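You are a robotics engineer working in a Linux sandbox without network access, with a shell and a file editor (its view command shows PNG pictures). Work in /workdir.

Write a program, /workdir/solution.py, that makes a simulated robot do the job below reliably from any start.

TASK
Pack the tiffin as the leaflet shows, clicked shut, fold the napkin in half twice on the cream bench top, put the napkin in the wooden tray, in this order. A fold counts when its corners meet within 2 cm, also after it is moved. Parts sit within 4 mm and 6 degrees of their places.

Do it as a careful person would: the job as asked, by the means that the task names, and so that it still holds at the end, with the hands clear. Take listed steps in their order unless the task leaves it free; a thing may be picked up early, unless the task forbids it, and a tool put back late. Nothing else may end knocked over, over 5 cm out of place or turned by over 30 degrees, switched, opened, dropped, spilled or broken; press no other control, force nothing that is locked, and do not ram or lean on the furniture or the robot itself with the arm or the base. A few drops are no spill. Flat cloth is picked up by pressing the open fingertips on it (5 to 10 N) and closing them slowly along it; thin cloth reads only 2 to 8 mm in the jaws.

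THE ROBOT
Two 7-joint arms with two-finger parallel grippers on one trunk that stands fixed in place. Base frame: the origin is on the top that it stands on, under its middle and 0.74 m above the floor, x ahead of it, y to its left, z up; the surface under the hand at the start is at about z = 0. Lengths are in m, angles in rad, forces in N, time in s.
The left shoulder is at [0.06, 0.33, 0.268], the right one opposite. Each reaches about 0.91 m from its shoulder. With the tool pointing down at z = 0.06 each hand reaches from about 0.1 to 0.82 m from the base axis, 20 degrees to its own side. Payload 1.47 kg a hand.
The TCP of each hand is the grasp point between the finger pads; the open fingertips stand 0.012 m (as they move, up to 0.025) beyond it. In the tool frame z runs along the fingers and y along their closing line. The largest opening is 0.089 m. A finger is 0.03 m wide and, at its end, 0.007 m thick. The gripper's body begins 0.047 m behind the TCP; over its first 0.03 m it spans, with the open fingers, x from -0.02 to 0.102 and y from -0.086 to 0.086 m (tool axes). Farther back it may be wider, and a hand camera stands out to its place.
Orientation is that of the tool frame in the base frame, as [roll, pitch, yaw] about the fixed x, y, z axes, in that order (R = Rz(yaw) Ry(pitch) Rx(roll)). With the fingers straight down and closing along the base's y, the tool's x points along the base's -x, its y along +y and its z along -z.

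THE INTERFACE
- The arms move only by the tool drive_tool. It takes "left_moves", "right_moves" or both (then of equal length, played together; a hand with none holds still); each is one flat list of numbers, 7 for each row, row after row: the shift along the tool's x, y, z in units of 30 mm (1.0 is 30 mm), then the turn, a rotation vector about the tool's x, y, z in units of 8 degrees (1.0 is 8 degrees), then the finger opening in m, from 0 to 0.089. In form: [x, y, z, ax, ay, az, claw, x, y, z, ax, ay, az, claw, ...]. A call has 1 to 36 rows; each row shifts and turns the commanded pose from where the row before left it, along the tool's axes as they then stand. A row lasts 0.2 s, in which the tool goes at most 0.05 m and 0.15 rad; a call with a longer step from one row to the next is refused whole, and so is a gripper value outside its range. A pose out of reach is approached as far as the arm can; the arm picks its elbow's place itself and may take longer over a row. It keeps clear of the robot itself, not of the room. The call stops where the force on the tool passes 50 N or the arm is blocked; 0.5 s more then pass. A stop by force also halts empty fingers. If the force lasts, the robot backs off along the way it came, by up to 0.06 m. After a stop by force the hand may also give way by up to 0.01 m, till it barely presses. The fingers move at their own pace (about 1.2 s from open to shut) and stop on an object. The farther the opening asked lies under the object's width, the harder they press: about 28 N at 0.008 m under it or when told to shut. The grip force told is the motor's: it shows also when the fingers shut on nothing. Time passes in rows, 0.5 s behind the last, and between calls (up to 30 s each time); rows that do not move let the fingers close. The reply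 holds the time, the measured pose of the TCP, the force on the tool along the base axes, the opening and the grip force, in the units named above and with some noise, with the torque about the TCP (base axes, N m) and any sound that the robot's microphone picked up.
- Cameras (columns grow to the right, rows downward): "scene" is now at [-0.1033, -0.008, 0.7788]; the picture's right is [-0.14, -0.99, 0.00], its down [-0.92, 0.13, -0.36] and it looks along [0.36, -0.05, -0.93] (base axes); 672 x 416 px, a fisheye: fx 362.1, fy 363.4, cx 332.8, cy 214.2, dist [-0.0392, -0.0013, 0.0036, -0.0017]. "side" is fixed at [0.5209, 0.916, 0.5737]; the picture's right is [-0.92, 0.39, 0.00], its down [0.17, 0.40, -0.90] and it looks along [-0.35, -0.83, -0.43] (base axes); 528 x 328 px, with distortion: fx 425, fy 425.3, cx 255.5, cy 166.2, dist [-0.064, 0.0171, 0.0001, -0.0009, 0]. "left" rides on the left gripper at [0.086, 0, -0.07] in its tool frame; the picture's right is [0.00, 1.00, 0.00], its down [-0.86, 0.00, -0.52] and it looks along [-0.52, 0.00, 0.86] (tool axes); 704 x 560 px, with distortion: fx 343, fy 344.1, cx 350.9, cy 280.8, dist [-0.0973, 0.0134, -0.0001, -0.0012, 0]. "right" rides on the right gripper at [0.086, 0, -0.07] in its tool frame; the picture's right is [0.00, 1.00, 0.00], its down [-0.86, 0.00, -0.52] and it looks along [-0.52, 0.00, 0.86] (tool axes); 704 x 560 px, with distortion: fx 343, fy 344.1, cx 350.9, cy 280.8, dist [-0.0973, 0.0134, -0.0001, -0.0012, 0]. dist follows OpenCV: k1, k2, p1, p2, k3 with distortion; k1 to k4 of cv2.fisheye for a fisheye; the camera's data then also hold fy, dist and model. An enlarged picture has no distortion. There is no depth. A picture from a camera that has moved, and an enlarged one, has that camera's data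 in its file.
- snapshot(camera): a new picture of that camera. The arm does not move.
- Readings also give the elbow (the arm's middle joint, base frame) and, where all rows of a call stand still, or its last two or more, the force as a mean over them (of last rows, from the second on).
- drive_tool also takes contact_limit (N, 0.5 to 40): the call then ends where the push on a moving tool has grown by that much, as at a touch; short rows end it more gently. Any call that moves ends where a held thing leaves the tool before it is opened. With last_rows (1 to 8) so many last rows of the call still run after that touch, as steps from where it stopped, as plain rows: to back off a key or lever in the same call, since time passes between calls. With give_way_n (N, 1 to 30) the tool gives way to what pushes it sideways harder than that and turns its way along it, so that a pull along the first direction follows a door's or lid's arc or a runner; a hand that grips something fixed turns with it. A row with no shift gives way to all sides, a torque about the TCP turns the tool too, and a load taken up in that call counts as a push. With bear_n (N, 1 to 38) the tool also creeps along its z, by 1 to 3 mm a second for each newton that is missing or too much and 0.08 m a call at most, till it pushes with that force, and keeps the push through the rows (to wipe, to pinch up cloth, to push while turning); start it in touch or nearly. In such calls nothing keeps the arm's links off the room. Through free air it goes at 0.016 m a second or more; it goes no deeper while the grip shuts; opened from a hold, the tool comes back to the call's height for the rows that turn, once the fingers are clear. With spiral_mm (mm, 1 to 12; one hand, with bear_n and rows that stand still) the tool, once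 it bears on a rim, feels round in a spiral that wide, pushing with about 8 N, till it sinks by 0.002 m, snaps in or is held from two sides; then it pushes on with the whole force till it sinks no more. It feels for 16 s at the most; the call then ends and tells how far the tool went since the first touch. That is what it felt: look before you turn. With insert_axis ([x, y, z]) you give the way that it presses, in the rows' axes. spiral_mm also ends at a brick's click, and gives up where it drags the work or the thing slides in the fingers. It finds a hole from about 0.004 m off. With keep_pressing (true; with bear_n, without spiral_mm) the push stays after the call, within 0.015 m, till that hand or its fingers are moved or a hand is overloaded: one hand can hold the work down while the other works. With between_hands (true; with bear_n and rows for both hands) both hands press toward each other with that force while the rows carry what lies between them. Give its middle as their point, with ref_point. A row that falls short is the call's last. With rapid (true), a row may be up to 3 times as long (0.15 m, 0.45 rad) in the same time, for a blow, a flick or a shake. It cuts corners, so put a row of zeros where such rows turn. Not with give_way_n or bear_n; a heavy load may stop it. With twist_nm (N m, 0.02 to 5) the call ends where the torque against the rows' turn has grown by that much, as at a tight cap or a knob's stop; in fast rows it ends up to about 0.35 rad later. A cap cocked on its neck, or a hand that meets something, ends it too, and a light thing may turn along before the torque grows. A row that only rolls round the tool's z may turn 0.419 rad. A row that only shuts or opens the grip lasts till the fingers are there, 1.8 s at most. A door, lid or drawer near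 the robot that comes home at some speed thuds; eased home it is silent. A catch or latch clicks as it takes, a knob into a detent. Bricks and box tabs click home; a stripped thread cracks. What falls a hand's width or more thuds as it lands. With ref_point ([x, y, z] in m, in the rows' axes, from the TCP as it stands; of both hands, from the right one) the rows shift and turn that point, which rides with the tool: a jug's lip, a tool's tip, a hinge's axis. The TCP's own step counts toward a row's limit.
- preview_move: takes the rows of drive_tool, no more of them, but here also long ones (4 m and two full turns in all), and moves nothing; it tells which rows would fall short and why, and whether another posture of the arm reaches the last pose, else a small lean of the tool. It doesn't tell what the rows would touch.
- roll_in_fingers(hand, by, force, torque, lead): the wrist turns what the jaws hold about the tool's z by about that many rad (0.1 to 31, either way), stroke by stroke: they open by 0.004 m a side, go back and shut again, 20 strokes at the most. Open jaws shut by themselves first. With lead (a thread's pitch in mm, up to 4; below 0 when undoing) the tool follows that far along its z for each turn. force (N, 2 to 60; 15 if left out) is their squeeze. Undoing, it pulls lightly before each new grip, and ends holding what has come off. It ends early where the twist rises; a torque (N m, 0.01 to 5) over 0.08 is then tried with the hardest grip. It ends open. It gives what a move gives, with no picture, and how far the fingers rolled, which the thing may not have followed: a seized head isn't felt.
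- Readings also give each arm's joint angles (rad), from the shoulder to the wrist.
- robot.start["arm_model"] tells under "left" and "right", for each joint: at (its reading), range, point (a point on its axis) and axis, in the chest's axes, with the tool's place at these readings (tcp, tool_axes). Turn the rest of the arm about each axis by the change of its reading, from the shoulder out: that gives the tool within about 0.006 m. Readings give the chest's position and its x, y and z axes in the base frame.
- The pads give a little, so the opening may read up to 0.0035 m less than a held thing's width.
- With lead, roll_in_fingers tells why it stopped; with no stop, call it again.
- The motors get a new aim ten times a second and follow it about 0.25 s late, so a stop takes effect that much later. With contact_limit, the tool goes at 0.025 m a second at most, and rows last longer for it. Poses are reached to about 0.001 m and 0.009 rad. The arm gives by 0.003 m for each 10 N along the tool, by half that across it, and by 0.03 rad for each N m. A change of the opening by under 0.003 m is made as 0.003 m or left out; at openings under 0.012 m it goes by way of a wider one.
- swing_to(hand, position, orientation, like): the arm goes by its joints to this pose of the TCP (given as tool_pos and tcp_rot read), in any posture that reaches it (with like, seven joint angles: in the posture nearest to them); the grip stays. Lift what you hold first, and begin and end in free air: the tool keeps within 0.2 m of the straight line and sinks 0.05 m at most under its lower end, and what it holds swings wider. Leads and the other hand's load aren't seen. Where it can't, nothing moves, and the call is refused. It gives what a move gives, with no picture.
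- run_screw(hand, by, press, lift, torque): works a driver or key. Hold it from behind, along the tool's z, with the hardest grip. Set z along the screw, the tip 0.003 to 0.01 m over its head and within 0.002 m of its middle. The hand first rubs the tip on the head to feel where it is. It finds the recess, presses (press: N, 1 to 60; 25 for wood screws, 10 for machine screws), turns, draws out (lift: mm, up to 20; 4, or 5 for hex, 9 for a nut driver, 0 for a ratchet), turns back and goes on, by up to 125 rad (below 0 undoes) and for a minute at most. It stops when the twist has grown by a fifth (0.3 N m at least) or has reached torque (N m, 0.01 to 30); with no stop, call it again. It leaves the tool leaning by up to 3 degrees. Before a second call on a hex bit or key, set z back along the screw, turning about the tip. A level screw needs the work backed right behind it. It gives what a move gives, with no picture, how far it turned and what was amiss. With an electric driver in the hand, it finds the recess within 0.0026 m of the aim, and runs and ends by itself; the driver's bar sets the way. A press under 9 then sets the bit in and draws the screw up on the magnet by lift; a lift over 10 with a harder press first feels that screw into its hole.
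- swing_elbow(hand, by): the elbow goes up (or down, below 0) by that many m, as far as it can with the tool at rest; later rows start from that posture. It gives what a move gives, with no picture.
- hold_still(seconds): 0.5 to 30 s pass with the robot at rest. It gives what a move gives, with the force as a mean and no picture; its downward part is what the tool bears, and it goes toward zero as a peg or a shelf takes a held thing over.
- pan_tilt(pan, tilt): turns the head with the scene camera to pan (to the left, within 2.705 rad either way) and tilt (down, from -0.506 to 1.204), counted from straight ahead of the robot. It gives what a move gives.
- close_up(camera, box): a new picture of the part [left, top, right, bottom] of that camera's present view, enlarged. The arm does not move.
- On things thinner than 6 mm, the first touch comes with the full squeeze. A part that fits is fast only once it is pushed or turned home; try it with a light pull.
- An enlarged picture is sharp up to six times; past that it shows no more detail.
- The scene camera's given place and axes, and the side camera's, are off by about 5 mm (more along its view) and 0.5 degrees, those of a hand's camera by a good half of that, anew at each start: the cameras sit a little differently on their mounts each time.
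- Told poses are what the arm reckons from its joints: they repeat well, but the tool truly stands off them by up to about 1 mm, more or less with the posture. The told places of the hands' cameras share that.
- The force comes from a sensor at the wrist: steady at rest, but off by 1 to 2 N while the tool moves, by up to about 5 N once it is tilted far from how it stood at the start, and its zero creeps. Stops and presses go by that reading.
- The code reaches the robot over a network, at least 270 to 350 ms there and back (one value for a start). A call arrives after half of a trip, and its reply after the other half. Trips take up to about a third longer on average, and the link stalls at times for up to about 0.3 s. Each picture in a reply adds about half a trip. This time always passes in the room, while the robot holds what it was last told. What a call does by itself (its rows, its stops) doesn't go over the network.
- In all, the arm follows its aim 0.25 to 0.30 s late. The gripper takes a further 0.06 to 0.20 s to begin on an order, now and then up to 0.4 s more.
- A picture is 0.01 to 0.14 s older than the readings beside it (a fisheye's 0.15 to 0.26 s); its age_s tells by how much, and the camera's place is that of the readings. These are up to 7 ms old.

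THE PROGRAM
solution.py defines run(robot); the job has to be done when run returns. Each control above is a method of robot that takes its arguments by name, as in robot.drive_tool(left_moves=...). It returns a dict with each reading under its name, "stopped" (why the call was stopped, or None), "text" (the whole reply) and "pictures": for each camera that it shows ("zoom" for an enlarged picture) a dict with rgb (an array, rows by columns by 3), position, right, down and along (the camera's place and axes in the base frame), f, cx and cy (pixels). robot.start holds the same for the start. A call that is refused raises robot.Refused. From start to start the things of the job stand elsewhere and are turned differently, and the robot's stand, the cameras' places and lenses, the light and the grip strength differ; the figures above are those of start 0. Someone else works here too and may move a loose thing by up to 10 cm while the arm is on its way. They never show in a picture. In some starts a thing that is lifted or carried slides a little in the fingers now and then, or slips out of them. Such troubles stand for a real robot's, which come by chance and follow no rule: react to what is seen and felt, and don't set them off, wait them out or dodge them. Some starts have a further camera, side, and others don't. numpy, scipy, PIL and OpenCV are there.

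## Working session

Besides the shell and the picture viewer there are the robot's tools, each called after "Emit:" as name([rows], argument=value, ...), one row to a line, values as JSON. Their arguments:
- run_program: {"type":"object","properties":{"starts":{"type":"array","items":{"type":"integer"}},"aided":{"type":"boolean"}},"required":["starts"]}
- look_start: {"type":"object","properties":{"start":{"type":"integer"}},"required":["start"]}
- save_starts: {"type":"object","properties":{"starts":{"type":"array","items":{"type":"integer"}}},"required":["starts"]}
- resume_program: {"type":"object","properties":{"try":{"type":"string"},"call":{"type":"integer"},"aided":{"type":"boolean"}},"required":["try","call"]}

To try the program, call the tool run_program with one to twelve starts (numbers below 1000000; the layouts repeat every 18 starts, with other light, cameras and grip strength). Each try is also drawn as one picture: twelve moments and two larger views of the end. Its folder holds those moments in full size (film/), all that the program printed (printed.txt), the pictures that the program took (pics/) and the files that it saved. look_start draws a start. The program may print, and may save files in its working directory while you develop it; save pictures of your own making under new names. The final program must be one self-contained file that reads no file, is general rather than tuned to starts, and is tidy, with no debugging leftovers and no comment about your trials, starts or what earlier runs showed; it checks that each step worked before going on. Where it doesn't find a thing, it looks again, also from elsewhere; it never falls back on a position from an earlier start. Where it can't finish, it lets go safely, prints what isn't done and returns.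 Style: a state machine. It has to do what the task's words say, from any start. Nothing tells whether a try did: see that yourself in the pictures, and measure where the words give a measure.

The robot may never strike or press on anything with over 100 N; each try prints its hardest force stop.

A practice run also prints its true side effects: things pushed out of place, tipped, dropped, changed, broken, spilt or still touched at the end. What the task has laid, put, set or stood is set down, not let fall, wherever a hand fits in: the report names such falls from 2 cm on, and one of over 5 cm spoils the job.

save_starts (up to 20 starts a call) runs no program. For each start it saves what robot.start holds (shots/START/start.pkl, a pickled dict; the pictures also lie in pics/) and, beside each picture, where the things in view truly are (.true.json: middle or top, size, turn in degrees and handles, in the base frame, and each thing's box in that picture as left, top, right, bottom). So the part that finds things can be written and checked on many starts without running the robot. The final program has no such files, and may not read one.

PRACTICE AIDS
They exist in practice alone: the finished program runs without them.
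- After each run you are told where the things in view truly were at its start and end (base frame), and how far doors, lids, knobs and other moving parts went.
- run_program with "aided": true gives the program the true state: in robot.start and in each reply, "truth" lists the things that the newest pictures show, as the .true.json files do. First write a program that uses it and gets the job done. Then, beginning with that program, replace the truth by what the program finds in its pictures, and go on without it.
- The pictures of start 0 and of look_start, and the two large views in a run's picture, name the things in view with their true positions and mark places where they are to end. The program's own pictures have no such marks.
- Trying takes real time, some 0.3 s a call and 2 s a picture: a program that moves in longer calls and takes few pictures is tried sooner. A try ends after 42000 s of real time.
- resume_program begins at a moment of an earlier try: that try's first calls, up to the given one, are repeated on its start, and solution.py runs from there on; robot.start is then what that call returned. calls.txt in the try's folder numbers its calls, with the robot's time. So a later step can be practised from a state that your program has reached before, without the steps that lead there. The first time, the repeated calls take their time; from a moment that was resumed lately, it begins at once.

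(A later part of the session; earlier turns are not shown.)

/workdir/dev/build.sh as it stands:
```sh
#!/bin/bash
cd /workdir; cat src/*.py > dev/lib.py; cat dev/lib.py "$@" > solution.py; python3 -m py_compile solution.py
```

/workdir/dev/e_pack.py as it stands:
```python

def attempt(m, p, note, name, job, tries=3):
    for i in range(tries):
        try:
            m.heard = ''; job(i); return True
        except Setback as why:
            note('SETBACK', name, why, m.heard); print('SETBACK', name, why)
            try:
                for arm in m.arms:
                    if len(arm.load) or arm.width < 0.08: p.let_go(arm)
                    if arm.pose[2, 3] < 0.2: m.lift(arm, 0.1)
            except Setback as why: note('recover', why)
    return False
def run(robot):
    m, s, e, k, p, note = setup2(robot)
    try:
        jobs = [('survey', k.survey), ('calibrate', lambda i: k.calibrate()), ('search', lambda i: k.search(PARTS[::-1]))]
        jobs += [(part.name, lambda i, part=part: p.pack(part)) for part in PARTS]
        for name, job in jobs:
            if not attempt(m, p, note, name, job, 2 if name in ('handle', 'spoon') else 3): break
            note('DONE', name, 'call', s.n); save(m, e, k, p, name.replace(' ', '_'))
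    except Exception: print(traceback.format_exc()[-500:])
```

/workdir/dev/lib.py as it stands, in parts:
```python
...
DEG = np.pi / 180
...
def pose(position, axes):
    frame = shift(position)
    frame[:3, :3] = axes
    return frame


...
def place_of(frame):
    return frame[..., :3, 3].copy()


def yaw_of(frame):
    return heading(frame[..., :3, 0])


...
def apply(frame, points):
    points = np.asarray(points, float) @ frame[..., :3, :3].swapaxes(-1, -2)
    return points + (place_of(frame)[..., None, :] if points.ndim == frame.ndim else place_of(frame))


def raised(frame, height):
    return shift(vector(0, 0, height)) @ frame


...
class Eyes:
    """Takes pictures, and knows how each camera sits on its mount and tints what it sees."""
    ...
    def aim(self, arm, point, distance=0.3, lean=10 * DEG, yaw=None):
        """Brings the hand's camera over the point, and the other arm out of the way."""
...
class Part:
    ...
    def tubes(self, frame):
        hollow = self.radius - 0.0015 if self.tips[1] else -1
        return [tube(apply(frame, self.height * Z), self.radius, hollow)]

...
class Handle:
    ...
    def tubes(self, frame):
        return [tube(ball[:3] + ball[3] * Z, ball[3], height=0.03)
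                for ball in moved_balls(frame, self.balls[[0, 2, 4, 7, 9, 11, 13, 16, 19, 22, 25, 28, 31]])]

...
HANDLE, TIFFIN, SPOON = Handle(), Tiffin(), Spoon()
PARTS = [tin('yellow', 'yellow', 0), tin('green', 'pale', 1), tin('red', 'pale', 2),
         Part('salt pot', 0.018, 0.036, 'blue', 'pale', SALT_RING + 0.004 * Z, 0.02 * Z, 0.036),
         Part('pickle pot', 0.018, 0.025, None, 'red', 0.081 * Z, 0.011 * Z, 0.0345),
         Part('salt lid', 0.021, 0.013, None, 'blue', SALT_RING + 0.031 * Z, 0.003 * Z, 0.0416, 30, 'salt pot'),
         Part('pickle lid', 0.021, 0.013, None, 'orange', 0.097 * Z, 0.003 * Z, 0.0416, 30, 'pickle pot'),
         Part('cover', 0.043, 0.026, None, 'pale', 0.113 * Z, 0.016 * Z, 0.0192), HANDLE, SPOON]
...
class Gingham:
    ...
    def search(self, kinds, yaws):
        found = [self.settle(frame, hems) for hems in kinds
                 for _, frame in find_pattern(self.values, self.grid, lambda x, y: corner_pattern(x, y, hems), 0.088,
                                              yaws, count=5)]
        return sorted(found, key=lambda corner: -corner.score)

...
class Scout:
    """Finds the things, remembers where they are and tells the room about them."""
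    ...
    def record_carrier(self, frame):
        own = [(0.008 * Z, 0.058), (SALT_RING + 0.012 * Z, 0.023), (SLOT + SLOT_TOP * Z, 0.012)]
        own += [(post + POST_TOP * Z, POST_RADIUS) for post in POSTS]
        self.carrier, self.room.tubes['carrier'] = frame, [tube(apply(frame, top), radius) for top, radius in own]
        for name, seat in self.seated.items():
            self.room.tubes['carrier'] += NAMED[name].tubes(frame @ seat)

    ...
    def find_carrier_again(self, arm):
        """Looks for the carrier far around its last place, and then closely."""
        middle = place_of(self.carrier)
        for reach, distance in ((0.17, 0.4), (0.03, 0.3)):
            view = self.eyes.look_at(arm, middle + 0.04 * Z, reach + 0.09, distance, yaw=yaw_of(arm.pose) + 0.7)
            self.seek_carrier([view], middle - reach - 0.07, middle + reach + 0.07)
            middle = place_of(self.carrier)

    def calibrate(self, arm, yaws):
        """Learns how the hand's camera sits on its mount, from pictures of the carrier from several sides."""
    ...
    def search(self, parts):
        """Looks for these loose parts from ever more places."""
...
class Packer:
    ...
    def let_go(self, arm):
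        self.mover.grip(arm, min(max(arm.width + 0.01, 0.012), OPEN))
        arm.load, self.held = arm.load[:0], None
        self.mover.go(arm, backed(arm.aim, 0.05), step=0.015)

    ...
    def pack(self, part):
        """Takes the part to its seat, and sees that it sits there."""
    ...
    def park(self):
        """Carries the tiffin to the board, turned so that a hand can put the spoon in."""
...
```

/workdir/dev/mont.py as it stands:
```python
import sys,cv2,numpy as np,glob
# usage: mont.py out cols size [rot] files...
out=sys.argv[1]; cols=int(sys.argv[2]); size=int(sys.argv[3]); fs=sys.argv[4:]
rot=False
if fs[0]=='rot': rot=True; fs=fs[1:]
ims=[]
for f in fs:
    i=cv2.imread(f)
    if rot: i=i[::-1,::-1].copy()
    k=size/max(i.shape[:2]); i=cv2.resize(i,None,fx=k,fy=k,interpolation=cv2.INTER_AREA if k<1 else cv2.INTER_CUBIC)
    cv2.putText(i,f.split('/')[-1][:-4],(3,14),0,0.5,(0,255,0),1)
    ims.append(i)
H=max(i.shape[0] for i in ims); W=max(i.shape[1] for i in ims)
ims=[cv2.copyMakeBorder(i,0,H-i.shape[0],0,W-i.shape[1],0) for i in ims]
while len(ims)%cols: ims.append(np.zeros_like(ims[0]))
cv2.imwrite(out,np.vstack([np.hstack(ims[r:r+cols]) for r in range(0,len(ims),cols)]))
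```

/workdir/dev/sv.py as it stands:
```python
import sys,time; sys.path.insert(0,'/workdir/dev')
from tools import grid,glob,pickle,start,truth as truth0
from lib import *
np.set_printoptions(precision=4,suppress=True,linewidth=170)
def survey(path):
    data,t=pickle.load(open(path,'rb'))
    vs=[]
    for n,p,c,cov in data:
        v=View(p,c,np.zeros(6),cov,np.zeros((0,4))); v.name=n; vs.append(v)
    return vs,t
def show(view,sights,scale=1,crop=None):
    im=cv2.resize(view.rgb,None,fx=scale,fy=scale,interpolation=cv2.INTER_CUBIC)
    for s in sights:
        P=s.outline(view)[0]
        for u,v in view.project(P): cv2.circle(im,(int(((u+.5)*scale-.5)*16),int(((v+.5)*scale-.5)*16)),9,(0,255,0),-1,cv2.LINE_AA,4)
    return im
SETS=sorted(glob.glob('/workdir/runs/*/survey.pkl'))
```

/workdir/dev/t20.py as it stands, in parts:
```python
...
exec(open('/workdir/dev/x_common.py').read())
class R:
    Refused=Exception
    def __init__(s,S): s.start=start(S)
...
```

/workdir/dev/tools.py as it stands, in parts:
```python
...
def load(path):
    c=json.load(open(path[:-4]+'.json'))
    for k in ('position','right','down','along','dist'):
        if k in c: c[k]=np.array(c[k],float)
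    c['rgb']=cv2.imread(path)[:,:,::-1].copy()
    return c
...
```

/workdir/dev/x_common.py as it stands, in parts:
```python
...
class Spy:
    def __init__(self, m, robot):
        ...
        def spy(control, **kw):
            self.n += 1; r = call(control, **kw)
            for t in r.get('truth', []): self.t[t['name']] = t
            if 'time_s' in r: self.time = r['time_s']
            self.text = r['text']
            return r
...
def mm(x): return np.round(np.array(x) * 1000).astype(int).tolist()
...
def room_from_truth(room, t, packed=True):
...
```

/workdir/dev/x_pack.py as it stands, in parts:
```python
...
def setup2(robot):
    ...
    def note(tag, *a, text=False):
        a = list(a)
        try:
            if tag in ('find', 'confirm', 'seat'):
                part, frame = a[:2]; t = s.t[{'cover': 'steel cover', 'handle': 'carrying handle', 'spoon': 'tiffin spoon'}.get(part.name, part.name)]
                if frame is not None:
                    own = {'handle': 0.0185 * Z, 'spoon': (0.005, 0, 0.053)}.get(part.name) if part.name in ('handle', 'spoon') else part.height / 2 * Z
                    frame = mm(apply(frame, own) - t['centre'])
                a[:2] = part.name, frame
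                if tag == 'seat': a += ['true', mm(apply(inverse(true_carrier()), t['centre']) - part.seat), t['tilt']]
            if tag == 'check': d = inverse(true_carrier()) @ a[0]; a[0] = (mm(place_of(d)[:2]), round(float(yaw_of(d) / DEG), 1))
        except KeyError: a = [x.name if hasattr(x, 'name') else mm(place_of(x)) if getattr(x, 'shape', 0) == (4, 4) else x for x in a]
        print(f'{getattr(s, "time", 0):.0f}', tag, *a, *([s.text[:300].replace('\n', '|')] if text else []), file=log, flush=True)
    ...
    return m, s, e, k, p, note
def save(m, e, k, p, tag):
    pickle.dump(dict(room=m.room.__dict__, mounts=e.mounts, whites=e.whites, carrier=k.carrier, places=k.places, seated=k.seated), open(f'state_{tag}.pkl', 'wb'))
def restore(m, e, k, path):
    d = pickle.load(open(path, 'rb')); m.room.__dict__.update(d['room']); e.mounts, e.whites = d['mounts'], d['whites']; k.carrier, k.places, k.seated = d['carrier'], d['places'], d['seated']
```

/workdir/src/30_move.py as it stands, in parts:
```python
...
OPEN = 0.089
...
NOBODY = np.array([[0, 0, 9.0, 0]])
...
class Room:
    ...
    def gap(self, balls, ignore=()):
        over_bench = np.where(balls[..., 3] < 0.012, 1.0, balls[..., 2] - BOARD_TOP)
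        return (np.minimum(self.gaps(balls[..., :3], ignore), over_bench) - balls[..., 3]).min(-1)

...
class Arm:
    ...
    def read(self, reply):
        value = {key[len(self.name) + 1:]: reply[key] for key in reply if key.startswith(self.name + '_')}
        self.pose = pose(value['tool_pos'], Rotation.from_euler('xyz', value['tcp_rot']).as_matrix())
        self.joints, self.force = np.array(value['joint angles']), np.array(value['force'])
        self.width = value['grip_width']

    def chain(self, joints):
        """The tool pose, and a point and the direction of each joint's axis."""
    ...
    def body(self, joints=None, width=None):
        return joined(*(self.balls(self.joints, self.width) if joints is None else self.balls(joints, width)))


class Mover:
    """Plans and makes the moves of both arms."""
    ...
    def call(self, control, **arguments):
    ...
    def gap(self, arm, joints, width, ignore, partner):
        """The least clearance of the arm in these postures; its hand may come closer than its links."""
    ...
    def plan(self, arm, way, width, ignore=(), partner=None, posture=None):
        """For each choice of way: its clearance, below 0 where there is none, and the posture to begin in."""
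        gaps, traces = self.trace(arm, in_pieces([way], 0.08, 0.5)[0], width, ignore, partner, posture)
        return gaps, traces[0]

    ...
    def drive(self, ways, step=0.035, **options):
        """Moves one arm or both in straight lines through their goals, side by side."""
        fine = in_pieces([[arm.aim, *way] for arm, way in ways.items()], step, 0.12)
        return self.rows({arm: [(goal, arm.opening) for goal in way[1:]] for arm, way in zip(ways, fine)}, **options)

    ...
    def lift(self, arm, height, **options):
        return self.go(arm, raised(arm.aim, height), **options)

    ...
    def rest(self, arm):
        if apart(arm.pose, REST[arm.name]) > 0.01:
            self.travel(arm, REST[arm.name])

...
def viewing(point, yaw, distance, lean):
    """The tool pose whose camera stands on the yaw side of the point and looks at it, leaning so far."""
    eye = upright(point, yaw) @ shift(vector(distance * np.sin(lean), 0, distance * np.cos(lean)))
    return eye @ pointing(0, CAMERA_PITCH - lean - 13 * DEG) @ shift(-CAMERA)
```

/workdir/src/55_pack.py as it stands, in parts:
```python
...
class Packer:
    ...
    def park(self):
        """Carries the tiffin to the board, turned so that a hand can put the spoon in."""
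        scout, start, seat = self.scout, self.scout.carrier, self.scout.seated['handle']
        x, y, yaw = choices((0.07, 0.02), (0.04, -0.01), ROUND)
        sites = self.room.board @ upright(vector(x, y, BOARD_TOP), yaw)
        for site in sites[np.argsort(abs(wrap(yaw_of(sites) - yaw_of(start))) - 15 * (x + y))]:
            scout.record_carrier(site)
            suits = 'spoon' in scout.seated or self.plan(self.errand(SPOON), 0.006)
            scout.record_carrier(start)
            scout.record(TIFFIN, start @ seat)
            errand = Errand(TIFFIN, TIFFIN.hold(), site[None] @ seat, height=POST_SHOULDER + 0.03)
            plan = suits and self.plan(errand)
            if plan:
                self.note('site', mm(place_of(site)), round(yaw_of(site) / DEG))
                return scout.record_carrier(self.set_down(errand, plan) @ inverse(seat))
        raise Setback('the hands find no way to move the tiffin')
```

```bash
cd /workdir && sed -i 's/self.plan(self.errand(SPOON), 0.006)/self.plan(self.errand(SPOON), 0.002)/' src/55_pack.py && dev/build.sh; cd dev; (python3 t20.py 0 1 2 3 4 5 6 7 8 > /tmp/a.txt 2>&1 &  python3 t20.py 9 10 11 12 13 14 15 16 17 > /tmp/b.txt 2>&1; wait); cat /tmp/a.txt /tmp/b.txt | cut -c1-250
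```

```text
0 ha:l152/9F ha:l0 Traceback (most recent call last):
  File "/workdir/dev/t20.py", line 33, in <module>
    t0=time.time(); p.note=lambda *a: print(*a,end=' '); p.park(); print(f'({time.time()-t0:.0f}s)',end=' '); k.places.pop('carrier')
                                                         ~~~~~~^^
  File "/workdir/dev/lib.py", line 1724, in park
    self.note('site', mm(place_of(site)), round(yaw_of(site) / DEG))
                      ^^
NameError: name 'mm' is not defined
9 ha:l145/15F ha:l0 Traceback (most recent call last):
  File "/workdir/dev/t20.py", line 33, in <module>
    t0=time.time(); p.note=lambda *a: print(*a,end=' '); p.park(); print(f'({time.time()-t0:.0f}s)',end=' '); k.places.pop('carrier')
                                                         ~~~~~~^^
  File "/workdir/dev/lib.py", line 1724, in park
    self.note('site', mm(place_of(site)), round(yaw_of(site) / DEG))
                      ^^
NameError: name 'mm' is not defined
```

```bash
cd /workdir && cat > dev/t29.py <<'E'
def run(robot):
    m = Mover(robot); e = Eyes(m); k = Scout(m, e); s = Spy(m, robot); C = room_from_truth(m.room, s.t); del m.room.tubes['tiffin']; k.record_carrier(C)
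    m.room.front = apply(m.room.leaflet, 0.15 * X)[0] + 0.02
    try:
        mover = m; mover.drive({arm: [raised(arm.aim, 0.1)] for arm in mover.arms})
        for arm in m.arms: m.rest(arm)
        for arm, yaws in zip(m.arms, ((-120, 0, 120), (-150, -30, 90))):
            for yaw, distance, lean in zip(yaws, (0.26, 0.33, 0.26), (25, 8, 25)):
                print(arm.name[0], end=''); e.aim(arm, place_of(C) + 0.05 * Z, distance, lean * DEG, yaw * DEG); print(round(yaw_of(arm.pose) / DEG), 'F' * int(abs(arm.joints[4]) > 1.6), end=' ')
        m.rest(m.right)
    except Setback as why: print('SETBACK', why, [np.round(a.joints, 1) for a in m.arms], [mm(place_of(a.pose)) for a in m.arms])
E
dev/build.sh dev/x_common.py dev/t29.py; for s in $(seq 0 17); do echo -n "$s "; python3 dev/fake.py $s | tr '\n' ' '; echo; done
```

```text
0 l-120  l0  l100  r-150  r-30  r90   [fake: 12 calls, 34 s robot, 0 s cpu] 
1 l-120  l0  l120  r-150  r-30  r90   [fake: 11 calls, 31 s robot, 0 s cpu] 
2 l-120  l0  l120  r-150  r-30  r90   [fake: 16 calls, 40 s robot, 0 s cpu] 
3 l-120  l0  l120  r-150  r-30  r90   [fake: 16 calls, 40 s robot, 0 s cpu] 
4 l-120  l0  l120  r-150  r-30  r90   [fake: 11 calls, 31 s robot, 0 s cpu] 
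5 l-120  l0  l120  r-150  r-30  r90   [fake: 17 calls, 40 s robot, 0 s cpu] 
6 l-120  l0  l100  r-150  r-30  r90   [fake: 13 calls, 37 s robot, 0 s cpu] 
7 l-120  l0  l120  r-150  r-30  r90   [fake: 16 calls, 40 s robot, 0 s cpu] 
8 l-120  l0  l120  r-150  r-30  r90   [fake: 16 calls, 40 s robot, 0 s cpu] 
9 l-120  l0  l120  r-150  r-30  r90   [fake: 15 calls, 39 s robot, 0 s cpu] 
10 l-120  l0  l120  r-150  r-30  r90   [fake: 11 calls, 31 s robot, 0 s cpu] 
11 l-120  l0  l120  r-150  r-30  r90   [fake: 11 calls, 31 s robot, 0 s cpu] 
12 l-120  l0  l120  r-150  r-30  r90   [fake: 11 calls, 31 s robot, 0 s cpu] 
13 l-120  l0  l120  r-150  r-30  r90   [fake: 15 calls, 39 s robot, 1 s cpu] 
14 l-120  l0  l120  r-150  r-30  r90   [fake: 16 calls, 40 s robot, 0 s cpu] 
15 l-120  l0  l120  r-150  r-30  r90   [fake: 15 calls, 39 s robot, 0 s cpu] 
16 l-120  l0  l120  r-150  r-30  r90   [fake: 16 calls, 40 s robot, 0 s cpu] 
17 l-120  l0  l120  r-150  r-30  r90   [fake: 15 calls, 39 s robot, 0 s cpu] 
```

```bash
cd /workdir && sed -n 18,32p runs/079_start8/calls.txt | tr '\n' ';'; cat runs/079_start8/printed.txt | head; cat > dev/t29.py <<'E'
import pickle
def run(robot):
    m = Mover(robot); e = Eyes(m); k = Scout(m, e); s = Spy(m, robot); C = room_from_truth(m.room, s.t); print(m.room.right, m.room.front, place_of(m.room.leaflet), place_of(m.room.tray), place_of(m.room.board), place_of(C))
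    d = pickle.load(open('/workdir/runs/079_start8/state_survey.pkl', 'rb')); m.room.__dict__.update(d['room']); print(m.room.right, m.room.front, place_of(m.room.leaflet), place_of(m.room.tray), place_of(m.room.board), place_of(d['carrier']))
    try:
        mover = m; mover.drive({arm: [raised(arm.aim, 0.1)] for arm in mover.arms})
        for arm in m.arms: m.rest(arm)
        print([m.gap(a, a.joints, OPEN, (), NOBODY) for a in m.arms], m.right.joints)
        for arm, yaws in zip(m.arms, ((-120, 0, 120), (-150, -30, 90))):
            for yaw, distance, lean in zip(yaws, (0.26, 0.33, 0.26), (25, 8, 25)):
                print(arm.name[0], end=''); e.aim(arm, place_of(C) + 0.05 * Z, distance, lean * DEG, yaw * DEG); print(round(yaw_of(arm.pose) / DEG), 'F' * int(abs(arm.joints[4]) > 1.6), end=' ')
        m.rest(m.right)
    except Setback as why: print('SETBACK', why, [np.round(a.joints, 1) for a in m.arms], [mm(place_of(a.pose)) for a in m.arms])
E
dev/build.sh dev/x_common.py dev/t29.py; python3 dev/fake.py 8
```

```text
18 46.3 s close_up;19 53.5 s swing_to;20 53.9 s close_up;21 57.4 s swing_to;22 57.7 s close_up;23 61.7 s swing_to;24 62.2 s close_up;25 65.6 s swing_to;26 66.0 s close_up;27 69.3 s swing_to;28 69.7 s close_up;29 74.1 s swing_to;30 77.2 s swing_to;31 77.5 s close_up;32 81.0 s swing_to;SETBACK calibrate the pictures of the carrier do not agree
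SETBACK calibrate there is no clear way for the arm
SETBACK calibrate there is no clear way for the arm
-0.44 0.712 [0.483 0.035 0.   ] [ 0.315 -0.224  0.   ] [0.35  0.475 0.   ] [0.321 0.224 0.   ]
-0.44 0.6567566284969046 [ 0.487  0.031 -0.001] [ 0.317 -0.229 -0.001] [ 0.347  0.463 -0.003] [ 0.327  0.219 -0.   ]
[np.float64(0.16814410489559434), np.float64(0.01829999628521163)] [-0.823 -0.685  0.367  1.774  0.461  1.524 -0.384]
l-120  l0  l120  r-150  r-30  r90  
[fake: 16 calls, 40 s robot, 0 s cpu]
```

```bash
cd /workdir && python3 - <<'E'
def sub(path, old, new, count=1):
    s = open(path).read(); assert old in s, (path, old); open(path, 'w').write(s.replace(old, new, count))
sub('dev/x_common.py', "            self.n += 1; r = call(control, **kw)\n", """            try: r = call(control, **kw)
            except Setback as why: print('REFUSED', str(why)[:250], file=open('log.txt', 'a')); raise
            self.n += 1
""")
sub('dev/x_pack.py', "'spoon': 'tiffin spoon'}", "'spoon': 'tiffin spoon', 'carrier': 'carrying handle'}")
sub('dev/x_pack.py', "own = {'handle': 0.0185 * Z, 'spoon': (0.005, 0, 0.053)}.get(part.name) if part.name in ('handle', 'spoon') else", "own = {'handle': 0.0185 * Z, 'carrier': 0.0185 * Z, 'spoon': (0.005, 0, 0.053)}.get(part.name) if part.name in ('handle', 'spoon', 'carrier') else")
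sub('dev/x_pack.py', "def save(", '''def attempt(m, p, note, name, job, tries=3):
    for i in range(tries):
        try:
            m.heard = ''; job(i); return True
        except Setback as why:
            note('SETBACK', name, why, m.heard, *([[np.round(a.joints, 2).tolist() for a in m.arms]] if 'way' in str(why) else [])); print('SETBACK', name, str(why)[:60])
            try:
                for arm in m.arms:
                    if len(arm.load) or arm.width < 0.08: p.let_go(arm)
                    if arm.pose[2, 3] < 0.2: m.lift(arm, 0.1)
            except Setback as why: note('recover', why)
    return False
def pack_jobs(m, k, p):
    jobs = [('survey', k.survey), ('carrier', lambda i: k.find_carrier_again(m.left)), ('left', lambda i: k.calibrate(m.left, (-120, 0, 120))), ('right', lambda i: k.calibrate(m.right, (-150, -30, 90))), ('search', lambda i: k.search(PARTS[::-1]))]
    return jobs + [(part.name, lambda i, part=part: p.pack(part)) for part in PARTS[:-1]] + [('park', lambda i: p.park()), ('spoon', lambda i: p.pack(SPOON))]
def run_jobs(robot, first='survey', state=None, last=None):
    m, s, e, k, p, note = setup2(robot)
    try:
        if state: restore(m, e, k, state)
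        jobs = pack_jobs(m, k, p); names = [n for n, _ in jobs]
        for name, job in jobs[names.index(first):names.index(last) + 1 if last else None]:
            if not attempt(m, p, note, name, job, 2 if name in ('handle', 'spoon') else 3): break
            note('DONE', name, 'call', s.n); save(m, e, k, p, name.replace(' ', '_'))
    except Exception: print(traceback.format_exc()[-500:])
def save(''')
open('dev/e_pack.py', 'w').write('''
def run(robot): run_jobs(robot)
''')
sub('dev/t20.py', "class R:", "import lib; lib.mm = mm\nclass R:")
E
dev/build.sh; cd dev; (python3 t20.py 0 1 2 3 4 5 6 7 8 > /tmp/a.txt 2>&1 &  python3 t20.py 9 10 11 12 13 14 15 16 17 > /tmp/b.txt 2>&1; wait); cat /tmp/a.txt /tmp/b.txt | cut -c1-250; cd ..; dev/build.sh dev/x_common.py dev/x_pack.py dev/e_pack.py; python3 -c "import solution"
```

```text
0 ha:l152/9F ha:l0 site [422, 215, 9] -15 ca:l-47 (1s) sp:l90/55 
1 ha:l38/9F ha:l-2 site [416, 310, 9] -77 ca:l89 (0s) sp:l-92/55 
2 ha:l-20/9 ha:l-90/9 ha:l0 site [420, 515, 9] -30 ca:l-31 (0s) sp:l-90/55 
3 ha:l176/9F ha:l0 site [420, 515, 9] -60 ca:l-71 (0s) sp:l-90/55 
4 ha:l-26/17 ha:l-90/9 ha:l0 site [422, 315, 9] 15 ca:l55 (1s) sp:l-90/55 
5 ha:l-37/9 ha:l-90/9 ha:l0 site [420, 515, 9] -105 ca:l76 (0s) sp:l-94/55 
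6 ha:l12/9F ha:l0 site [414, 214, 9] 120 ca:l-65 (0s) sp:l90/55 
7 ha:l117/17 ha:l-90/9 ha:l0 site [420, 515, 9] -180 ca:l-6 (0s) sp:l-90/55 
8 ha:l-36/17F ha:l-90/9 ha:l0 site [420, 515, 9] -180 ca:l-3 (0s) sp:l-88/55 
9 ha:l145/15F ha:l0 site [420, 515, 9] -30 ca:l-26 (0s) sp:l-92/55 
10 ha:l33/17F ha:l-89/9 ha:l1 site [420, 315, 9] -14 ca:l-10 (0s) sp:l-89/55 
11 ha:l23/17 ha:l-90/9 ha:l0 site [422, 315, 9] 0 ca:l-7 (0s) sp:l-90/55 
12 ha:l-5/17 ha:l-90/9 ha:l0 site [422, 315, 9] 0 ca:l0 (0s) sp:l-90/55 
13 ha:l68/17 ha:l-90/9 ha:l0 site [420, 515, 9] 0 ca:l0 (0s) sp:l-90/55 
14 ha:l161/15 ha:l0 site [420, 515, 9] -105 ca:l84 (0s) sp:l-90/65 
15 ha:l-79/17F ha:l-90/9 ha:l0 site [420, 515, 9] 15 ca:l69 (2s) sp:l-90/55 
16 ha:l-106/17 ha:l-90/9 ha:l0 site [420, 515, 9] -30 ca:l-24 (0s) sp:l-90/55 
17 ha:l136/9F ha:l-90/9 ha:l0 site [370, 565, 9] -105 ca:l78 (0s) sp:l-90/55 
```

Emit:
run_program(starts=[1,6,8,17], aided=true)

```text
start 1: the program ran to its end; ended at 495 s after 236 calls; force stops 0; side effects: tiffin pickle lid is still touched; tiffin top is still touched; picture: runs/080_start1/film.png
truly, at the start (base frame, m): tiffin carrier middle [0.271, 0.029, 0.077], turned -91.0 degrees; yellow tin middle [0.462, 0.327, 0.029], turned -92.0 degrees; green tin middle [0.457, 0.207, 0.029], turned -92.0 degrees; red tin middle [0.345, 0.332, 0.029], turned -92.0 degrees; pickle pot middle [0.257, 0.372, 0.022], turned -92.0 degrees; steel cover middle [0.336, 0.185, 0.022], turned 90.0 degrees; tiffin spoon middle [0.206, 0.372, 0.066], turned -92.0 degrees; salt pot middle [0.254, 0.308, 0.027], turned -92.0 degrees; pickle lid middle [0.251, 0.245, 0.016], turned 88.0 degrees; carrying handle middle [0.156, 0.197, 0.014], turned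 128.0 degrees; salt lid middle [0.249, 0.177, 0.016], turned 88.0 degrees; napkin middle [0.356, -0.18, 0.014], its own corners [[0.338, -0.231, 0.001], [0.256, -0.178, 0.03], [0.315, -0.033, 0.001], [0.505, -0.216, 0.003]], 41% lying open; cream bench top top [0.332, -0.075, 0.0], turned 90.0 degrees; napkin tray top [0.317, -0.454, 0.005], turned -84.0 degrees; leaflet middle [0.603, -0.175, 0.133], turned -87.0 degrees; yellow chopping board middle [0.345, 0.272, 0.023], turned -92.0 degrees
truly, at the end (base frame, m): tiffin carrier middle [0.284, 0.03, 0.077], turned -80.0 degrees; yellow tin middle [0.304, 0.044, 0.025], turned -82.0 degrees; green tin middle [0.303, 0.046, 0.061], turned -82.0 degrees; red tin middle [0.29, 0.026, 0.286], turned -97.0 degrees; pickle pot middle [0.29, 0.025, 0.285], turned -109.0 degrees; steel cover middle [0.336, 0.185, 0.022], turned 90.0 degrees; tiffin spoon middle [0.206, 0.372, 0.066], turned -92.0 degrees; salt pot middle [0.226, 0.033, 0.022], turned 168.0 degrees; pickle lid middle [0.288, 0.022, 0.294], turned 86.0 degrees; carrying handle middle [0.156, 0.197, 0.014], turned 128.0 degrees; salt lid middle [0.226, 0.033, 0.037], turned 84.0 degrees; napkin middle [0.356, -0.18, 0.014], its own corners [[0.338, -0.231, 0.001], [0.256, -0.178, 0.03], [0.319, -0.032, 0.0], [0.505, -0.216, 0.003]], 41% lying open; cream bench top top [0.332, -0.075, 0.0], turned 90.0 degrees; napkin tray top [0.317, -0.454, 0.005], turned -84.0 degrees; yellow chopping board middle [0.345, 0.272, 0.023], turned -92.0 degrees; leaflet middle [0.603, -0.175, 0.133], turned -87.0 degrees
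SETBACK pickle lid the pickle lid does not sit in its place
SETBACK pickle lid the pickle lid is not to be seen
SETBACK pickle lid the carrier is not to be seen

start 6: the program ran to its end; ended at 610 s after 297 calls; force stops 0; side effects: tiffin top is still touched; picture: runs/080_start6/film.png
truly, at the start (base frame, m): tiffin carrier middle [0.325, -0.078, 0.077], turned 115.0 degrees; yellow tin middle [0.459, 0.233, 0.029], turned -90.0 degrees; green tin middle [0.458, 0.113, 0.029], turned -90.0 degrees; red tin middle [0.342, 0.266, 0.029], turned 176.0 degrees; pickle pot middle [0.252, 0.271, 0.022], turned -90.0 degrees; steel cover middle [0.341, 0.114, 0.022], turned -90.0 degrees; tiffin spoon middle [0.201, 0.27, 0.066], turned -90.0 degrees; salt pot middle [0.224, 0.213, 0.027], turned 171.0 degrees; pickle lid middle [0.252, 0.144, 0.016], turned 90.0 degrees; carrying handle middle [0.146, 0.168, 0.007], turned 102.0 degrees; salt lid middle [0.251, 0.076, 0.016], turned 90.0 degrees; napkin middle [0.355, -0.281, 0.014], its own corners [[0.338, -0.331, 0.001], [0.257, -0.277, 0.03], [0.315, -0.147, 0.022], [0.478, -0.305, 0.001]], 39% lying open; cream bench top top [0.332, -0.175, 0.0], turned 90.0 degrees; napkin tray top [0.26, -0.611, 0.005], turned -93.0 degrees; yellow chopping board middle [0.344, 0.174, 0.023], turned -90.0 degrees; leaflet middle [0.577, -0.263, 0.133], turned -92.0 degrees
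truly, at the end (base frame, m): tiffin carrier middle [0.325, -0.078, 0.077], turned 115.0 degrees; yellow tin middle [0.311, -0.099, 0.025], turned -96.0 degrees; green tin middle [0.311, -0.097, 0.061], turned -95.0 degrees; red tin middle [0.332, 0.253, 0.351], turned 45.0 degrees; pickle pot middle [0.333, 0.253, 0.347], turned 151.0 degrees; steel cover middle [0.341, 0.114, 0.022], turned -90.0 degrees; tiffin spoon middle [0.201, 0.27, 0.066], turned -90.0 degrees; salt pot middle [0.381, -0.066, 0.022], turned 180.0 degrees; pickle lid middle [0.333, 0.253, 0.358], turned -30.0 degrees; carrying handle middle [0.146, 0.168, 0.007], turned 102.0 degrees; salt lid middle [0.381, -0.066, 0.037], turned 84.0 degrees; napkin middle [0.355, -0.281, 0.014], its own corners [[0.338, -0.331, 0.001], [0.257, -0.277, 0.03], [0.315, -0.147, 0.022], [0.478, -0.305, 0.001]], 39% lying open; cream bench top top [0.332, -0.175, 0.0], turned 90.0 degrees; napkin tray top [0.26, -0.611, 0.005], turned -93.0 degrees; yellow chopping board middle [0.344, 0.174, 0.023], turned -90.0 degrees; yellow t-shirt middle [0.63, 0.28, 0.032], its own corners (two of the hem, then the upper outer ends) [[0.551, 0.275, 0.001], [0.623, 0.283, 0.001], [0.679, 0.181, 0.001], [0.575, 0.356, 0.001]], the middle of its top edge [0.714, 0.257, 0.005], 21% lying open
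SETBACK search the spoon is not to be seen
SETBACK salt lid a move fell short (out of reach)
SETBACK salt lid a move fell short (out of reach)
SETBACK pickle lid the pickle lid does not sit in its place
SETBACK pickle lid the carrier is not to be seen
SETBACK pickle lid the pickle lid is not to be seen

start 8: the program ran to its end; ended at 49 s after 19 calls; force stops 0; side effects: none; picture: runs/080_start8/film.png
truly, at the start (base frame, m): tiffin carrier middle [0.311, 0.247, 0.077], turned 177.0 degrees; yellow tin middle [0.456, 0.579, 0.029], turned -6.0 degrees; green tin middle [0.466, 0.393, 0.029], turned -22.0 degrees; red tin middle [0.337, 0.558, 0.029], turned -2.0 degrees; pickle pot middle [0.25, 0.57, 0.022], turned -88.0 degrees; steel cover middle [0.346, 0.416, 0.022], turned -88.0 degrees; tiffin spoon middle [0.199, 0.566, 0.066], turned -88.0 degrees; salt pot middle [0.253, 0.506, 0.027], turned -88.0 degrees; pickle lid middle [0.255, 0.443, 0.016], turned 92.0 degrees; carrying handle middle [0.112, 0.441, 0.007], turned -34.0 degrees; salt lid middle [0.257, 0.375, 0.016], turned 92.0 degrees; napkin middle [0.355, 0.021, 0.014], its own corners [[0.338, -0.031, 0.001], [0.256, 0.022, 0.03], [0.315, 0.167, 0.001], [0.493, 0.004, 0.0]], 40% lying open; cream bench top top [0.332, 0.125, 0.0], turned 90.0 degrees; napkin tray top [0.315, -0.224, 0.005], turned -90.0 degrees; leaflet middle [0.579, 0.043, 0.133], turned -85.0 degrees; red tape gun middle [0.241, 0.939, 0.029], turned 10.0 degrees
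truly, at the end (base frame, m): tiffin carrier middle [0.311, 0.247, 0.077], turned 177.0 degrees; yellow tin middle [0.456, 0.579, 0.029], turned -6.0 degrees; green tin middle [0.466, 0.393, 0.029], turned -22.0 degrees; red tin middle [0.337, 0.558, 0.029], turned -2.0 degrees; pickle pot middle [0.25, 0.57, 0.022], turned -88.0 degrees; steel cover middle [0.346, 0.416, 0.022], turned -88.0 degrees; tiffin spoon middle [0.199, 0.566, 0.066], turned -88.0 degrees; salt pot middle [0.253, 0.506, 0.027], turned -88.0 degrees; pickle lid middle [0.255, 0.443, 0.016], turned 92.0 degrees; carrying handle middle [0.112, 0.441, 0.007], turned -34.0 degrees; salt lid middle [0.257, 0.375, 0.016], turned 92.0 degrees; napkin middle [0.355, 0.021, 0.014], its own corners [[0.338, -0.031, 0.001], [0.256, 0.022, 0.03], [0.315, 0.167, 0.001], [0.493, 0.004, 0.0]], 40% lying open; cream bench top top [0.332, 0.125, 0.0], turned 90.0 degrees; napkin tray top [0.315, -0.224, 0.005], turned -90.0 degrees
SETBACK right there is no clear way for the arm
SETBACK right there is no clear way for the arm
SETBACK right there is no clear way for the arm

start 17: the program ran to its end; ended at 320 s after 161 calls; force stops 0; side effects: none; picture: runs/080_start17/film.png
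truly, at the start (base frame, m): tiffin carrier middle [0.309, 0.25, 0.077], turned -102.0 degrees; yellow tin middle [0.417, 0.585, 0.029], turned -90.0 degrees; green tin middle [0.417, 0.465, 0.029], turned -90.0 degrees; red tin middle [0.307, 0.613, 0.029], turned 103.0 degrees; pickle pot middle [0.21, 0.622, 0.022], turned -90.0 degrees; steel cover middle [0.307, 0.505, 0.022], turned -91.0 degrees; tiffin spoon middle [0.159, 0.62, 0.066], turned -90.0 degrees; salt pot middle [0.206, 0.509, 0.027], turned -4.0 degrees; pickle lid middle [0.295, 0.403, 0.016], turned 152.0 degrees; carrying handle middle [0.098, 0.454, 0.012], turned -44.0 degrees; salt lid middle [0.21, 0.427, 0.016], turned 90.0 degrees; napkin middle [0.306, 0.07, 0.015], its own corners [[0.288, 0.019, 0.001], [0.206, 0.072, 0.03], [0.262, 0.203, 0.031], [0.458, 0.036, 0.003]], 39% lying open; cream bench top top [0.282, 0.175, 0.0], turned 90.0 degrees; napkin tray top [0.264, -0.183, 0.005], turned -85.0 degrees; leaflet middle [0.555, 0.062, 0.133], turned -91.0 degrees; wooden tray middle [0.264, -0.183, 0.011], turned -85.0 degrees
truly, at the end (base frame, m): tiffin carrier middle [0.309, 0.25, 0.077], turned -102.0 degrees; yellow tin middle [0.334, 0.256, 0.025], turned -87.0 degrees; green tin middle [0.335, 0.255, 0.061], turned -87.0 degrees; red tin middle [0.335, 0.255, 0.097], turned 105.0 degrees; pickle pot middle [0.21, 0.622, 0.022], turned -90.0 degrees; steel cover middle [0.307, 0.505, 0.022], turned -91.0 degrees; tiffin spoon middle [0.159, 0.62, 0.066], turned -90.0 degrees; salt pot middle [0.257, 0.271, 0.022], turned -46.0 degrees; pickle lid middle [0.295, 0.403, 0.016], turned 152.0 degrees; carrying handle middle [0.098, 0.454, 0.012], turned -44.0 degrees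; salt lid middle [0.21, 0.427, 0.016], turned 90.0 degrees; napkin middle [0.306, 0.07, 0.015], its own corners [[0.288, 0.019, 0.001], [0.206, 0.072, 0.03], [0.262, 0.203, 0.031], [0.458, 0.036, 0.003]], 39% lying open; cream bench top top [0.282, 0.175, 0.0], turned 90.0 degrees; napkin tray top [0.264, -0.183, 0.005], turned -85.0 degrees; yellow chopping board middle [0.302, 0.525, 0.023], turned -90.0 degrees; yellow t-shirt middle [0.58, 0.63, 0.032], its own corners (two of the hem, then the upper outer ends) [[0.501, 0.625, 0.001], [0.573, 0.633, 0.001], [0.629, 0.531, 0.001], [0.525, 0.706, 0.001]], the middle of its top edge [0.664, 0.607, 0.005], 21% lying open
SETBACK pickle pot the pickle pot is no longer where it was
SETBACK pickle pot the pickle pot is no longer where it was
SETBACK pickle pot the pickle pot is no longer where it was
```

```bash
cd /workdir && echo 8; cut -c1-330 runs/080_start8/log.txt | tail -8; echo 17; cut -c1-130 runs/080_start17/log.txt | grep -v "find\|DONE" | tail -42; echo 1; cut -c1-200 runs/080_start1/log.txt | grep -v "find\|confirm\|DONE" | tail -32
```

```text
8
26 carrier 0.53
29 carrier 0.77
29 DONE carrier call 12
44 mount [1, -4] [-1, -4, -3, -2, 6, 6] [0.81, 0.66, 0.78]
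44 DONE left call 18
49 SETBACK right there is no clear way for the arm  [[-0.41, -0.53, -0.01, 1.75, 0.2, 1.44, -0.4], [0.25, -0.61, -0.14, 1.8, -0.13, 1.42, 0.1]]
49 SETBACK right there is no clear way for the arm  [[-0.41, -0.53, -0.01, 1.75, 0.2, 1.44, -0.4], [0.25, -0.61, -0.14, 1.8, -0.13, 1.42, 0.1]]
49 SETBACK right there is no clear way for the arm  [[-0.41, -0.53, -0.01, 1.75, 0.2, 1.44, -0.4], [0.25, -0.61, -0.14, 1.8, -0.13, 1.42, 0.1]]
17
129 plan left 45 [-0.3 -0.1 -0.   2.4 -0.   0.8  0.5]
135 confirm green tin [-1, 1, 0] (0.8, 1.0)
137 confirm green tin [0, 1, 0] (0.79, 1.0)
144 grip 0.006 [-0.2 -0.2  0.1] [0.  0.  0.2]
151 check ([0, 0], -0.4) 0.74
151 held [-1.1  0.  -0.3] [ 0.2 -0.4  0. ] 0.76
160 hover [-0.7 -0.1 14.1]
163 touch [1.1 0.1 0.2] [-0.3 -0.3  0. ] 
165 pressed [ 1.1 -0.2 -0.1] [-1.7  0.9  8.8] 
171 check ([0, 0], -0.8) 0.53
171 seat green tin [-1, 0, 0] (0.77, 0.5) [1, 0, 0] true [0, 1, 20] 0
171 plan left 30 [-1.  -0.1 -0.   2.5 -0.   0.8 -0.4]
177 confirm red tin [0, -1, 0] (0.79, 1.0)
179 confirm red tin [0, 1, 0] (0.81, 1.0)
186 grip 0.0065 [ 0.  -0.1 -0.1] [ 0.2 -0.4  0.3]
194 check ([1, 1], -0.8) 0.62
194 held [-0.2 -0.5  0.1] [-1.1 -0.9 -0. ] 0.66
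201 hover [-1.5  0.4 14.1]
204 touch [ 0.7 -0.7 -0.9] [-0.5  0.4  1.1] 
207 pressed [ 1.5 -0.8 -1.1] [-1.3  1.4  6.9] 
211 check ([-1, 0], -0.8) 0.54
211 seat red tin [0, 0, -1] (0.67, 1.0) [2, -2, -1] true [1, 2, 20] 0
211 plan left 30 [-0.  -0.5 -0.7  2.7  2.7 -0.7 -3. ]
223 confirm salt pot [0, 0, 0] (0.95, 1.0)
225 confirm salt pot [-1, 0, 0] (0.92, 0.95)
232 grip 0.0355 [ 0.2 -0.1  0. ] [0.  0.2 0.2]
241 check ([0, 0], -0.4) 0.62
241 held [-0.3  0.1 -0.5] [-0.  -0.3 -0. ] 0.95
251 hover [ 0.8  0.2 13.8]
254 touch [ 0.6 -0.6 -0.3] [-0.2  0.5  0.4] 
256 pressed [ 0.8 -0.8 -0.4] [-0.2  1.   5.9] 
261 check ([0, 0], -0.4) 0.55
261 seat salt pot [0, 1, -1] (0.9, 1.0) [1, 0, -1] true [1, 1, 18] 0
261 plan left -30 [-1.1 -0.3 -0.   2.7 -0.   0.8 -1.6]
272 confirm pickle pot None (0.92, 0.27)
272 SETBACK pickle pot the pickle pot is no longer where it was 
286 plan left -30 [-1.1 -0.3 -0.   2.7 -0.   0.8 -1.6]
294 confirm pickle pot None (0.91, 0.33)
294 SETBACK pickle pot the pickle pot is no longer where it was 
307 plan left -30 [-1.1 -0.3 -0.   2.7 -0.   0.8 -1.6]
315 confirm pickle pot None (0.93, 0.27)
315 SETBACK pickle pot the pickle pot is no longer where it was 
1
300 plan left -135 [ 0.7 -0.7 -0.   3.  -0.   0.9 -1.7]
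319 grip 0.0412 [ 0.1 -0.   0.3] [0.  0.  0.1]
326 check ([-1, 1], -1.3) 0.56
326 held [-0.6  0.   0.1] [-0.   0.2 -0. ] 0.77
335 hover [ 0.1 -0.2 14.6]
337 touch [ 1.3 -0.2  8.2] [ 0.   0.  -0.1] 
356 spiral [3, -1, -22] time_s: 355.6|left_tool_pos: [0.2164, 0.0439, 0.0363]|left_tcp_rot: [-3.129, -0.023, -2.658]|left_force: [-1.1, 1.3, 3.6]|left_mean force: [0.61, -0.75, 12.01]|left_torque: [0.
358 pressed [  3.7  -1.4 -22.4] [-6.3  8.7 29.4] heard: snap
364 check ([-1, 1], -0.5) 0.64
364 seat salt lid [0, 1, 1] (0.69, 1.0) [3, 1, 0] true [-2, 0, 6] 0
364 plan left 45 [-0.3 -0.8  0.5  2.9  0.6  1.1  0.6]
382 grip 0.0412 [0.2 0.5 0.4] [ 0.  -0.3  0.5]
390 check ([0, 3], -1.5) 0.55
390 held [ 0.2  0.7 -0.1] [ 0.2 -0.  -0. ] 0.94
396 hover [-0.  -0.9 15.2]
399 touch [-0.3 -0.3  0.3] [ 0.3 -0.1  0.7] 
401 pressed [  3.1  -2.6 -10.2] [-2.9  2.2 23.6] heard: snap
405 centred [-3, 4, 0]
409 check ([-1, 0], -11.1) 0.35
409 seat pickle lid None (0.07, 0.27) None true [-7, -7, 69] 1
409 SETBACK pickle lid the pickle lid does not sit in its place heard: snap
416 carrier 0.35
420 carrier 0.46
420 check ([-1, 0], -0.2) 0.46
420 seat pickle lid None (0.13, 0.0) None true [4, 15, 145] 19
458 SETBACK pickle lid the pickle lid is not to be seen 
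470 carrier 0.3
475 carrier 0.32
475 check ([0, -53], 100.2) 0.29
480 carrier 0.32
484 carrier 0.21
484 SETBACK pickle lid the carrier is not to be seen 
```

```bash
cd /workdir && cut -c1-200 runs/080_start6/log.txt | grep -v "confirm\|DONE" | grep -v "find [^s]" | sed -n '1,18p;48,200p'
```

```text
10 survey [0.31, 0.82, 0.44]
10 carrier 0.3
24 carrier 0.67
28 carrier 0.67
42 mount [-2, -1] [-5, -1, -3, 2, 9, 2] [0.81, 0.83, 0.82]
63 mount [-1, 0] [0, 2, -1, 3, -5, 3] [0.77, 0.76, 0.71]
75 find spoon None (0.05, 1.0)
75 find salt lid [1, 1, -1] (0.93, 1.0)
75 find salt pot [1, 0, 0] (0.86, 1.0)
82 find spoon None (0.17, 1.0)
87 find spoon None (0.2, 1.0)
91 find spoon None (0.37, 1.0)
94 find spoon None (0.37, 1.0)
101 find spoon None (0.35, 1.0)
101 SETBACK search the spoon is not to be seen 
110 find spoon None (0.41, 1.0)
114 find spoon None (0.2, 1.0)
119 find spoon [183, 30, 0] (0.65, 1.0)
271 check ([-2, -1], 0.2) 0.62
271 held [ 0.3 -0.3 -0.3] [ 0.1 -0.3  0. ] 0.95
281 hover [ 0.2 -0.7 13. ]
284 touch [ 0.2 -0.7 -0.3] [-0.3  0.6  0.5] 
286 pressed [ 0.4 -0.9 -0.3] [-2.9  3.7  8.5] 
292 check ([0, -1], -0.6) 0.65
292 seat salt pot [2, 0, 0] (0.79, 1.0) [2, -1, 0] true [-2, 1, 18] 0
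292 plan right -15 [ 0.8  0.7  0.6  1.4 -0.4  1.1  1.8]
314 grip 0.0335 [ 0.2 -1.1  0.6] [ 0.2 -0.2  0.2]
323 check ([0, 1], -0.7) 0.5
323 held [-0.4 -1.1 -0.4] [-0.4 -1.   0. ] 0.61
330 hover [-0.  -0.3 14.4]
333 touch [ 0.2 -0.  -0. ] [ 0.4  0.  -0.2] 
335 pressed [ 0.9  0.7 -0.4] [-1.6 -0.7  7.6] 
340 check ([0, 0], -0.9) 0.57
340 seat pickle pot [-1, 1, -1] (0.92, 1.0) [1, 1, 0] true [-1, -1, 13] 0
340 plan left 45 [ 0.9 -0.3  0.   2.7  0.   0.7  1.7]
362 grip 0.0412 [0.2 0.7 0.9] [ 0.  -0.4  0.4]
370 check ([-1, -1], -0.6) 0.65
370 held [0.9 0.2 0.1] [-0.  -0.1  0. ] 0.82
379 hover [ 0.2 -0.  15.2]
381 touch [-0.3 -0.4  7.8] [-0.3  0.5  0.3] 
399 spiral [-2, 5, 1] time_s: 399.0|left_tool_pos: [0.382, -0.0603, 0.0595]|left_tcp_rot: [3.131, 0.005, 0.668]|left_force: [-1.2, -2.5, 9.3]|left_mean force: [-0.22, -0.67, 7.62]|left_torque: [-0.05,
401 pressed [-1.   3.3 -1.9] [-6.6  3.  29.3] heard: snap
406 SETBACK salt lid a move fell short (out of reach) heard: snap
417 carrier 0.59
420 carrier 0.51
420 check ([-1, -1], -3.5) 0.52
420 seat salt lid [2, 0, 1] (0.79, 1.0) [-4, 7, 0] true [1, 0, 6] 0
420 plan left 22 [ 0.9  0.2 -0.   2.  -0.   0.9  1.3]
437 grip 0.0415 [ 0.4 -0.1  0. ] [-0.1  0.3  0. ]
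443 check ([-1, -1], -2.6) 0.67
443 held [ 0.6 -1.  -0.5] [ 0.  -0.1 -0. ] 0.85
452 hover [-0.5 -0.4 14.5]
454 touch [-0.1  0.3  6.1] [-0.5  1.   0.9] 
459 spiral [-1, 2, -22] time_s: 459.2|left_tool_pos: [0.3831, -0.0646, 0.0367]|left_tcp_rot: [-3.14, 0.01, 0.389]|left_force: [-0.4, 1.2, 1.3]|left_mean force: [-1.56, 2.09, 14.84]|left_torque: [0.0, 
462 pressed [ -0.5   1.5 -22.1] [-8.5 12.3 29.3] 
464 SETBACK salt lid a move fell short (out of reach) 
467 recover a move fell short (out of reach)
470 carrier 0.63
473 carrier 0.51
473 check ([-1, -1], -3.3) 0.53
473 seat salt lid [2, 0, 1] (0.77, 1.0) [-1, 3, 0] true [-2, 1, 6] 0
473 plan left 0 [ 0.8 -0.6  0.   2.9  0.   0.8  0.8]
492 grip 0.0415 [ 0.5 -0.4 -0.2] [ 0.  -0.1  0.3]
500 check ([-3, -2], -2.6) 0.57
500 held [-0.  -0.1 -0.1] [ 0.3 -0.1  0. ] 0.9
507 hover [ 0.2 -0.6 13.7]
508 touch [ 0.7 -0.9  9.1] [0.  0.6 0.4] 
517 spiral [-1, 1, -18] time_s: 516.6|left_tool_pos: [0.3128, -0.0977, 0.1062]|left_tcp_rot: [3.133, -0.01, -0.131]|left_force: [-0.6, 0.6, 1.4]|left_mean force: [-0.14, 0.09, 14.25]|left_torque: [0.0
519 pressed [  0.4  -0.7 -18.5] [-6.4 10.2 27.6] 
523 centred [-2, 1, 0]
527 check ([-1, -2], -1.1) 0.45
527 seat pickle lid None (0.11, 0.0) None true [4, -2, 78] 1
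527 SETBACK pickle lid the pickle lid does not sit in its place 
542 carrier 0.27
542 SETBACK pickle lid the carrier is not to be seen 
558 carrier 0.41
562 carrier 0.37
562 check ([-14, -9], 4.5) 0.36
562 seat pickle lid None (0.05, 0.0) None true [-27, 0, 154] 7
598 SETBACK pickle lid the pickle lid is not to be seen 
```

```bash
cd /workdir && ls runs/080_start6/pics/*left.png | head -12 | xargs -n1 basename | tr '\n' ' '; python3 dev/mont.py v/a.png 3 620 $(ls runs/080_start6/pics/*left.png | sed -n 3,7p) $(ls runs/080_start17/pics/*zoom.png | tail -1)
cat > dev/t29.py <<'E'
import pickle
def run(robot):
    m = Mover(robot); e = Eyes(m); k = Scout(m, e)
    d = pickle.load(open('/workdir/runs/080_start8/state_left.pkl', 'rb')); m.room.__dict__.update(d['room'])
    for arm, j in zip(m.arms, [[-0.41, -0.53, -0.01, 1.75, 0.2, 1.44, -0.4], [0.25, -0.61, -0.14, 1.8, -0.13, 1.42, 0.1]]):
        arm.joints = np.array(j); arm.pose = arm.aim = arm.chain(arm.joints)[0]; print(m.gap(arm, arm.joints, OPEN, (), NOBODY))
    arm = m.right
    goals = viewing(place_of(d['carrier']) + 0.05 * Z, -150 * DEG, 0.26, 25 * DEG); g, post = m.plan(arm, [goals], OPEN); print(g, post, place_of(goals))
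    way = np.linspace(arm.joints, post[0], 20); print(mm(m.gap(arm, way, OPEN, (), m.left.body())), mm(m.gap(arm, way, OPEN, (), NOBODY)))
E
dev/build.sh dev/x_common.py dev/t29.py; python3 dev/fake.py 8
```

```text
000_left.png 007_left.png 035_left.png 038_left.png 040_left.png 043_left.png 045_left.png 048_left.png 051_left.png 054_left.png 056_left.png 059_left.png 0.16831940402707746
-0.032750979403267204
[0.056] [[ 1.172  0.37  -0.     1.589 -0.083  1.087 -2.459]] [0.308 0.217 0.227]
[-33, -34, -33, -31, -27, -22, -15, -7, 3, 14, 26, 40, 49, 55, 61, 68, 75, 82, 80, 56] [-33, -34, -33, -31, -27, -22, -15, -7, 3, 14, 26, 40, 49, 55, 61, 68, 75, 82, 89, 65]

[fake: 0 calls, 0 s robot, 0 s cpu]
```

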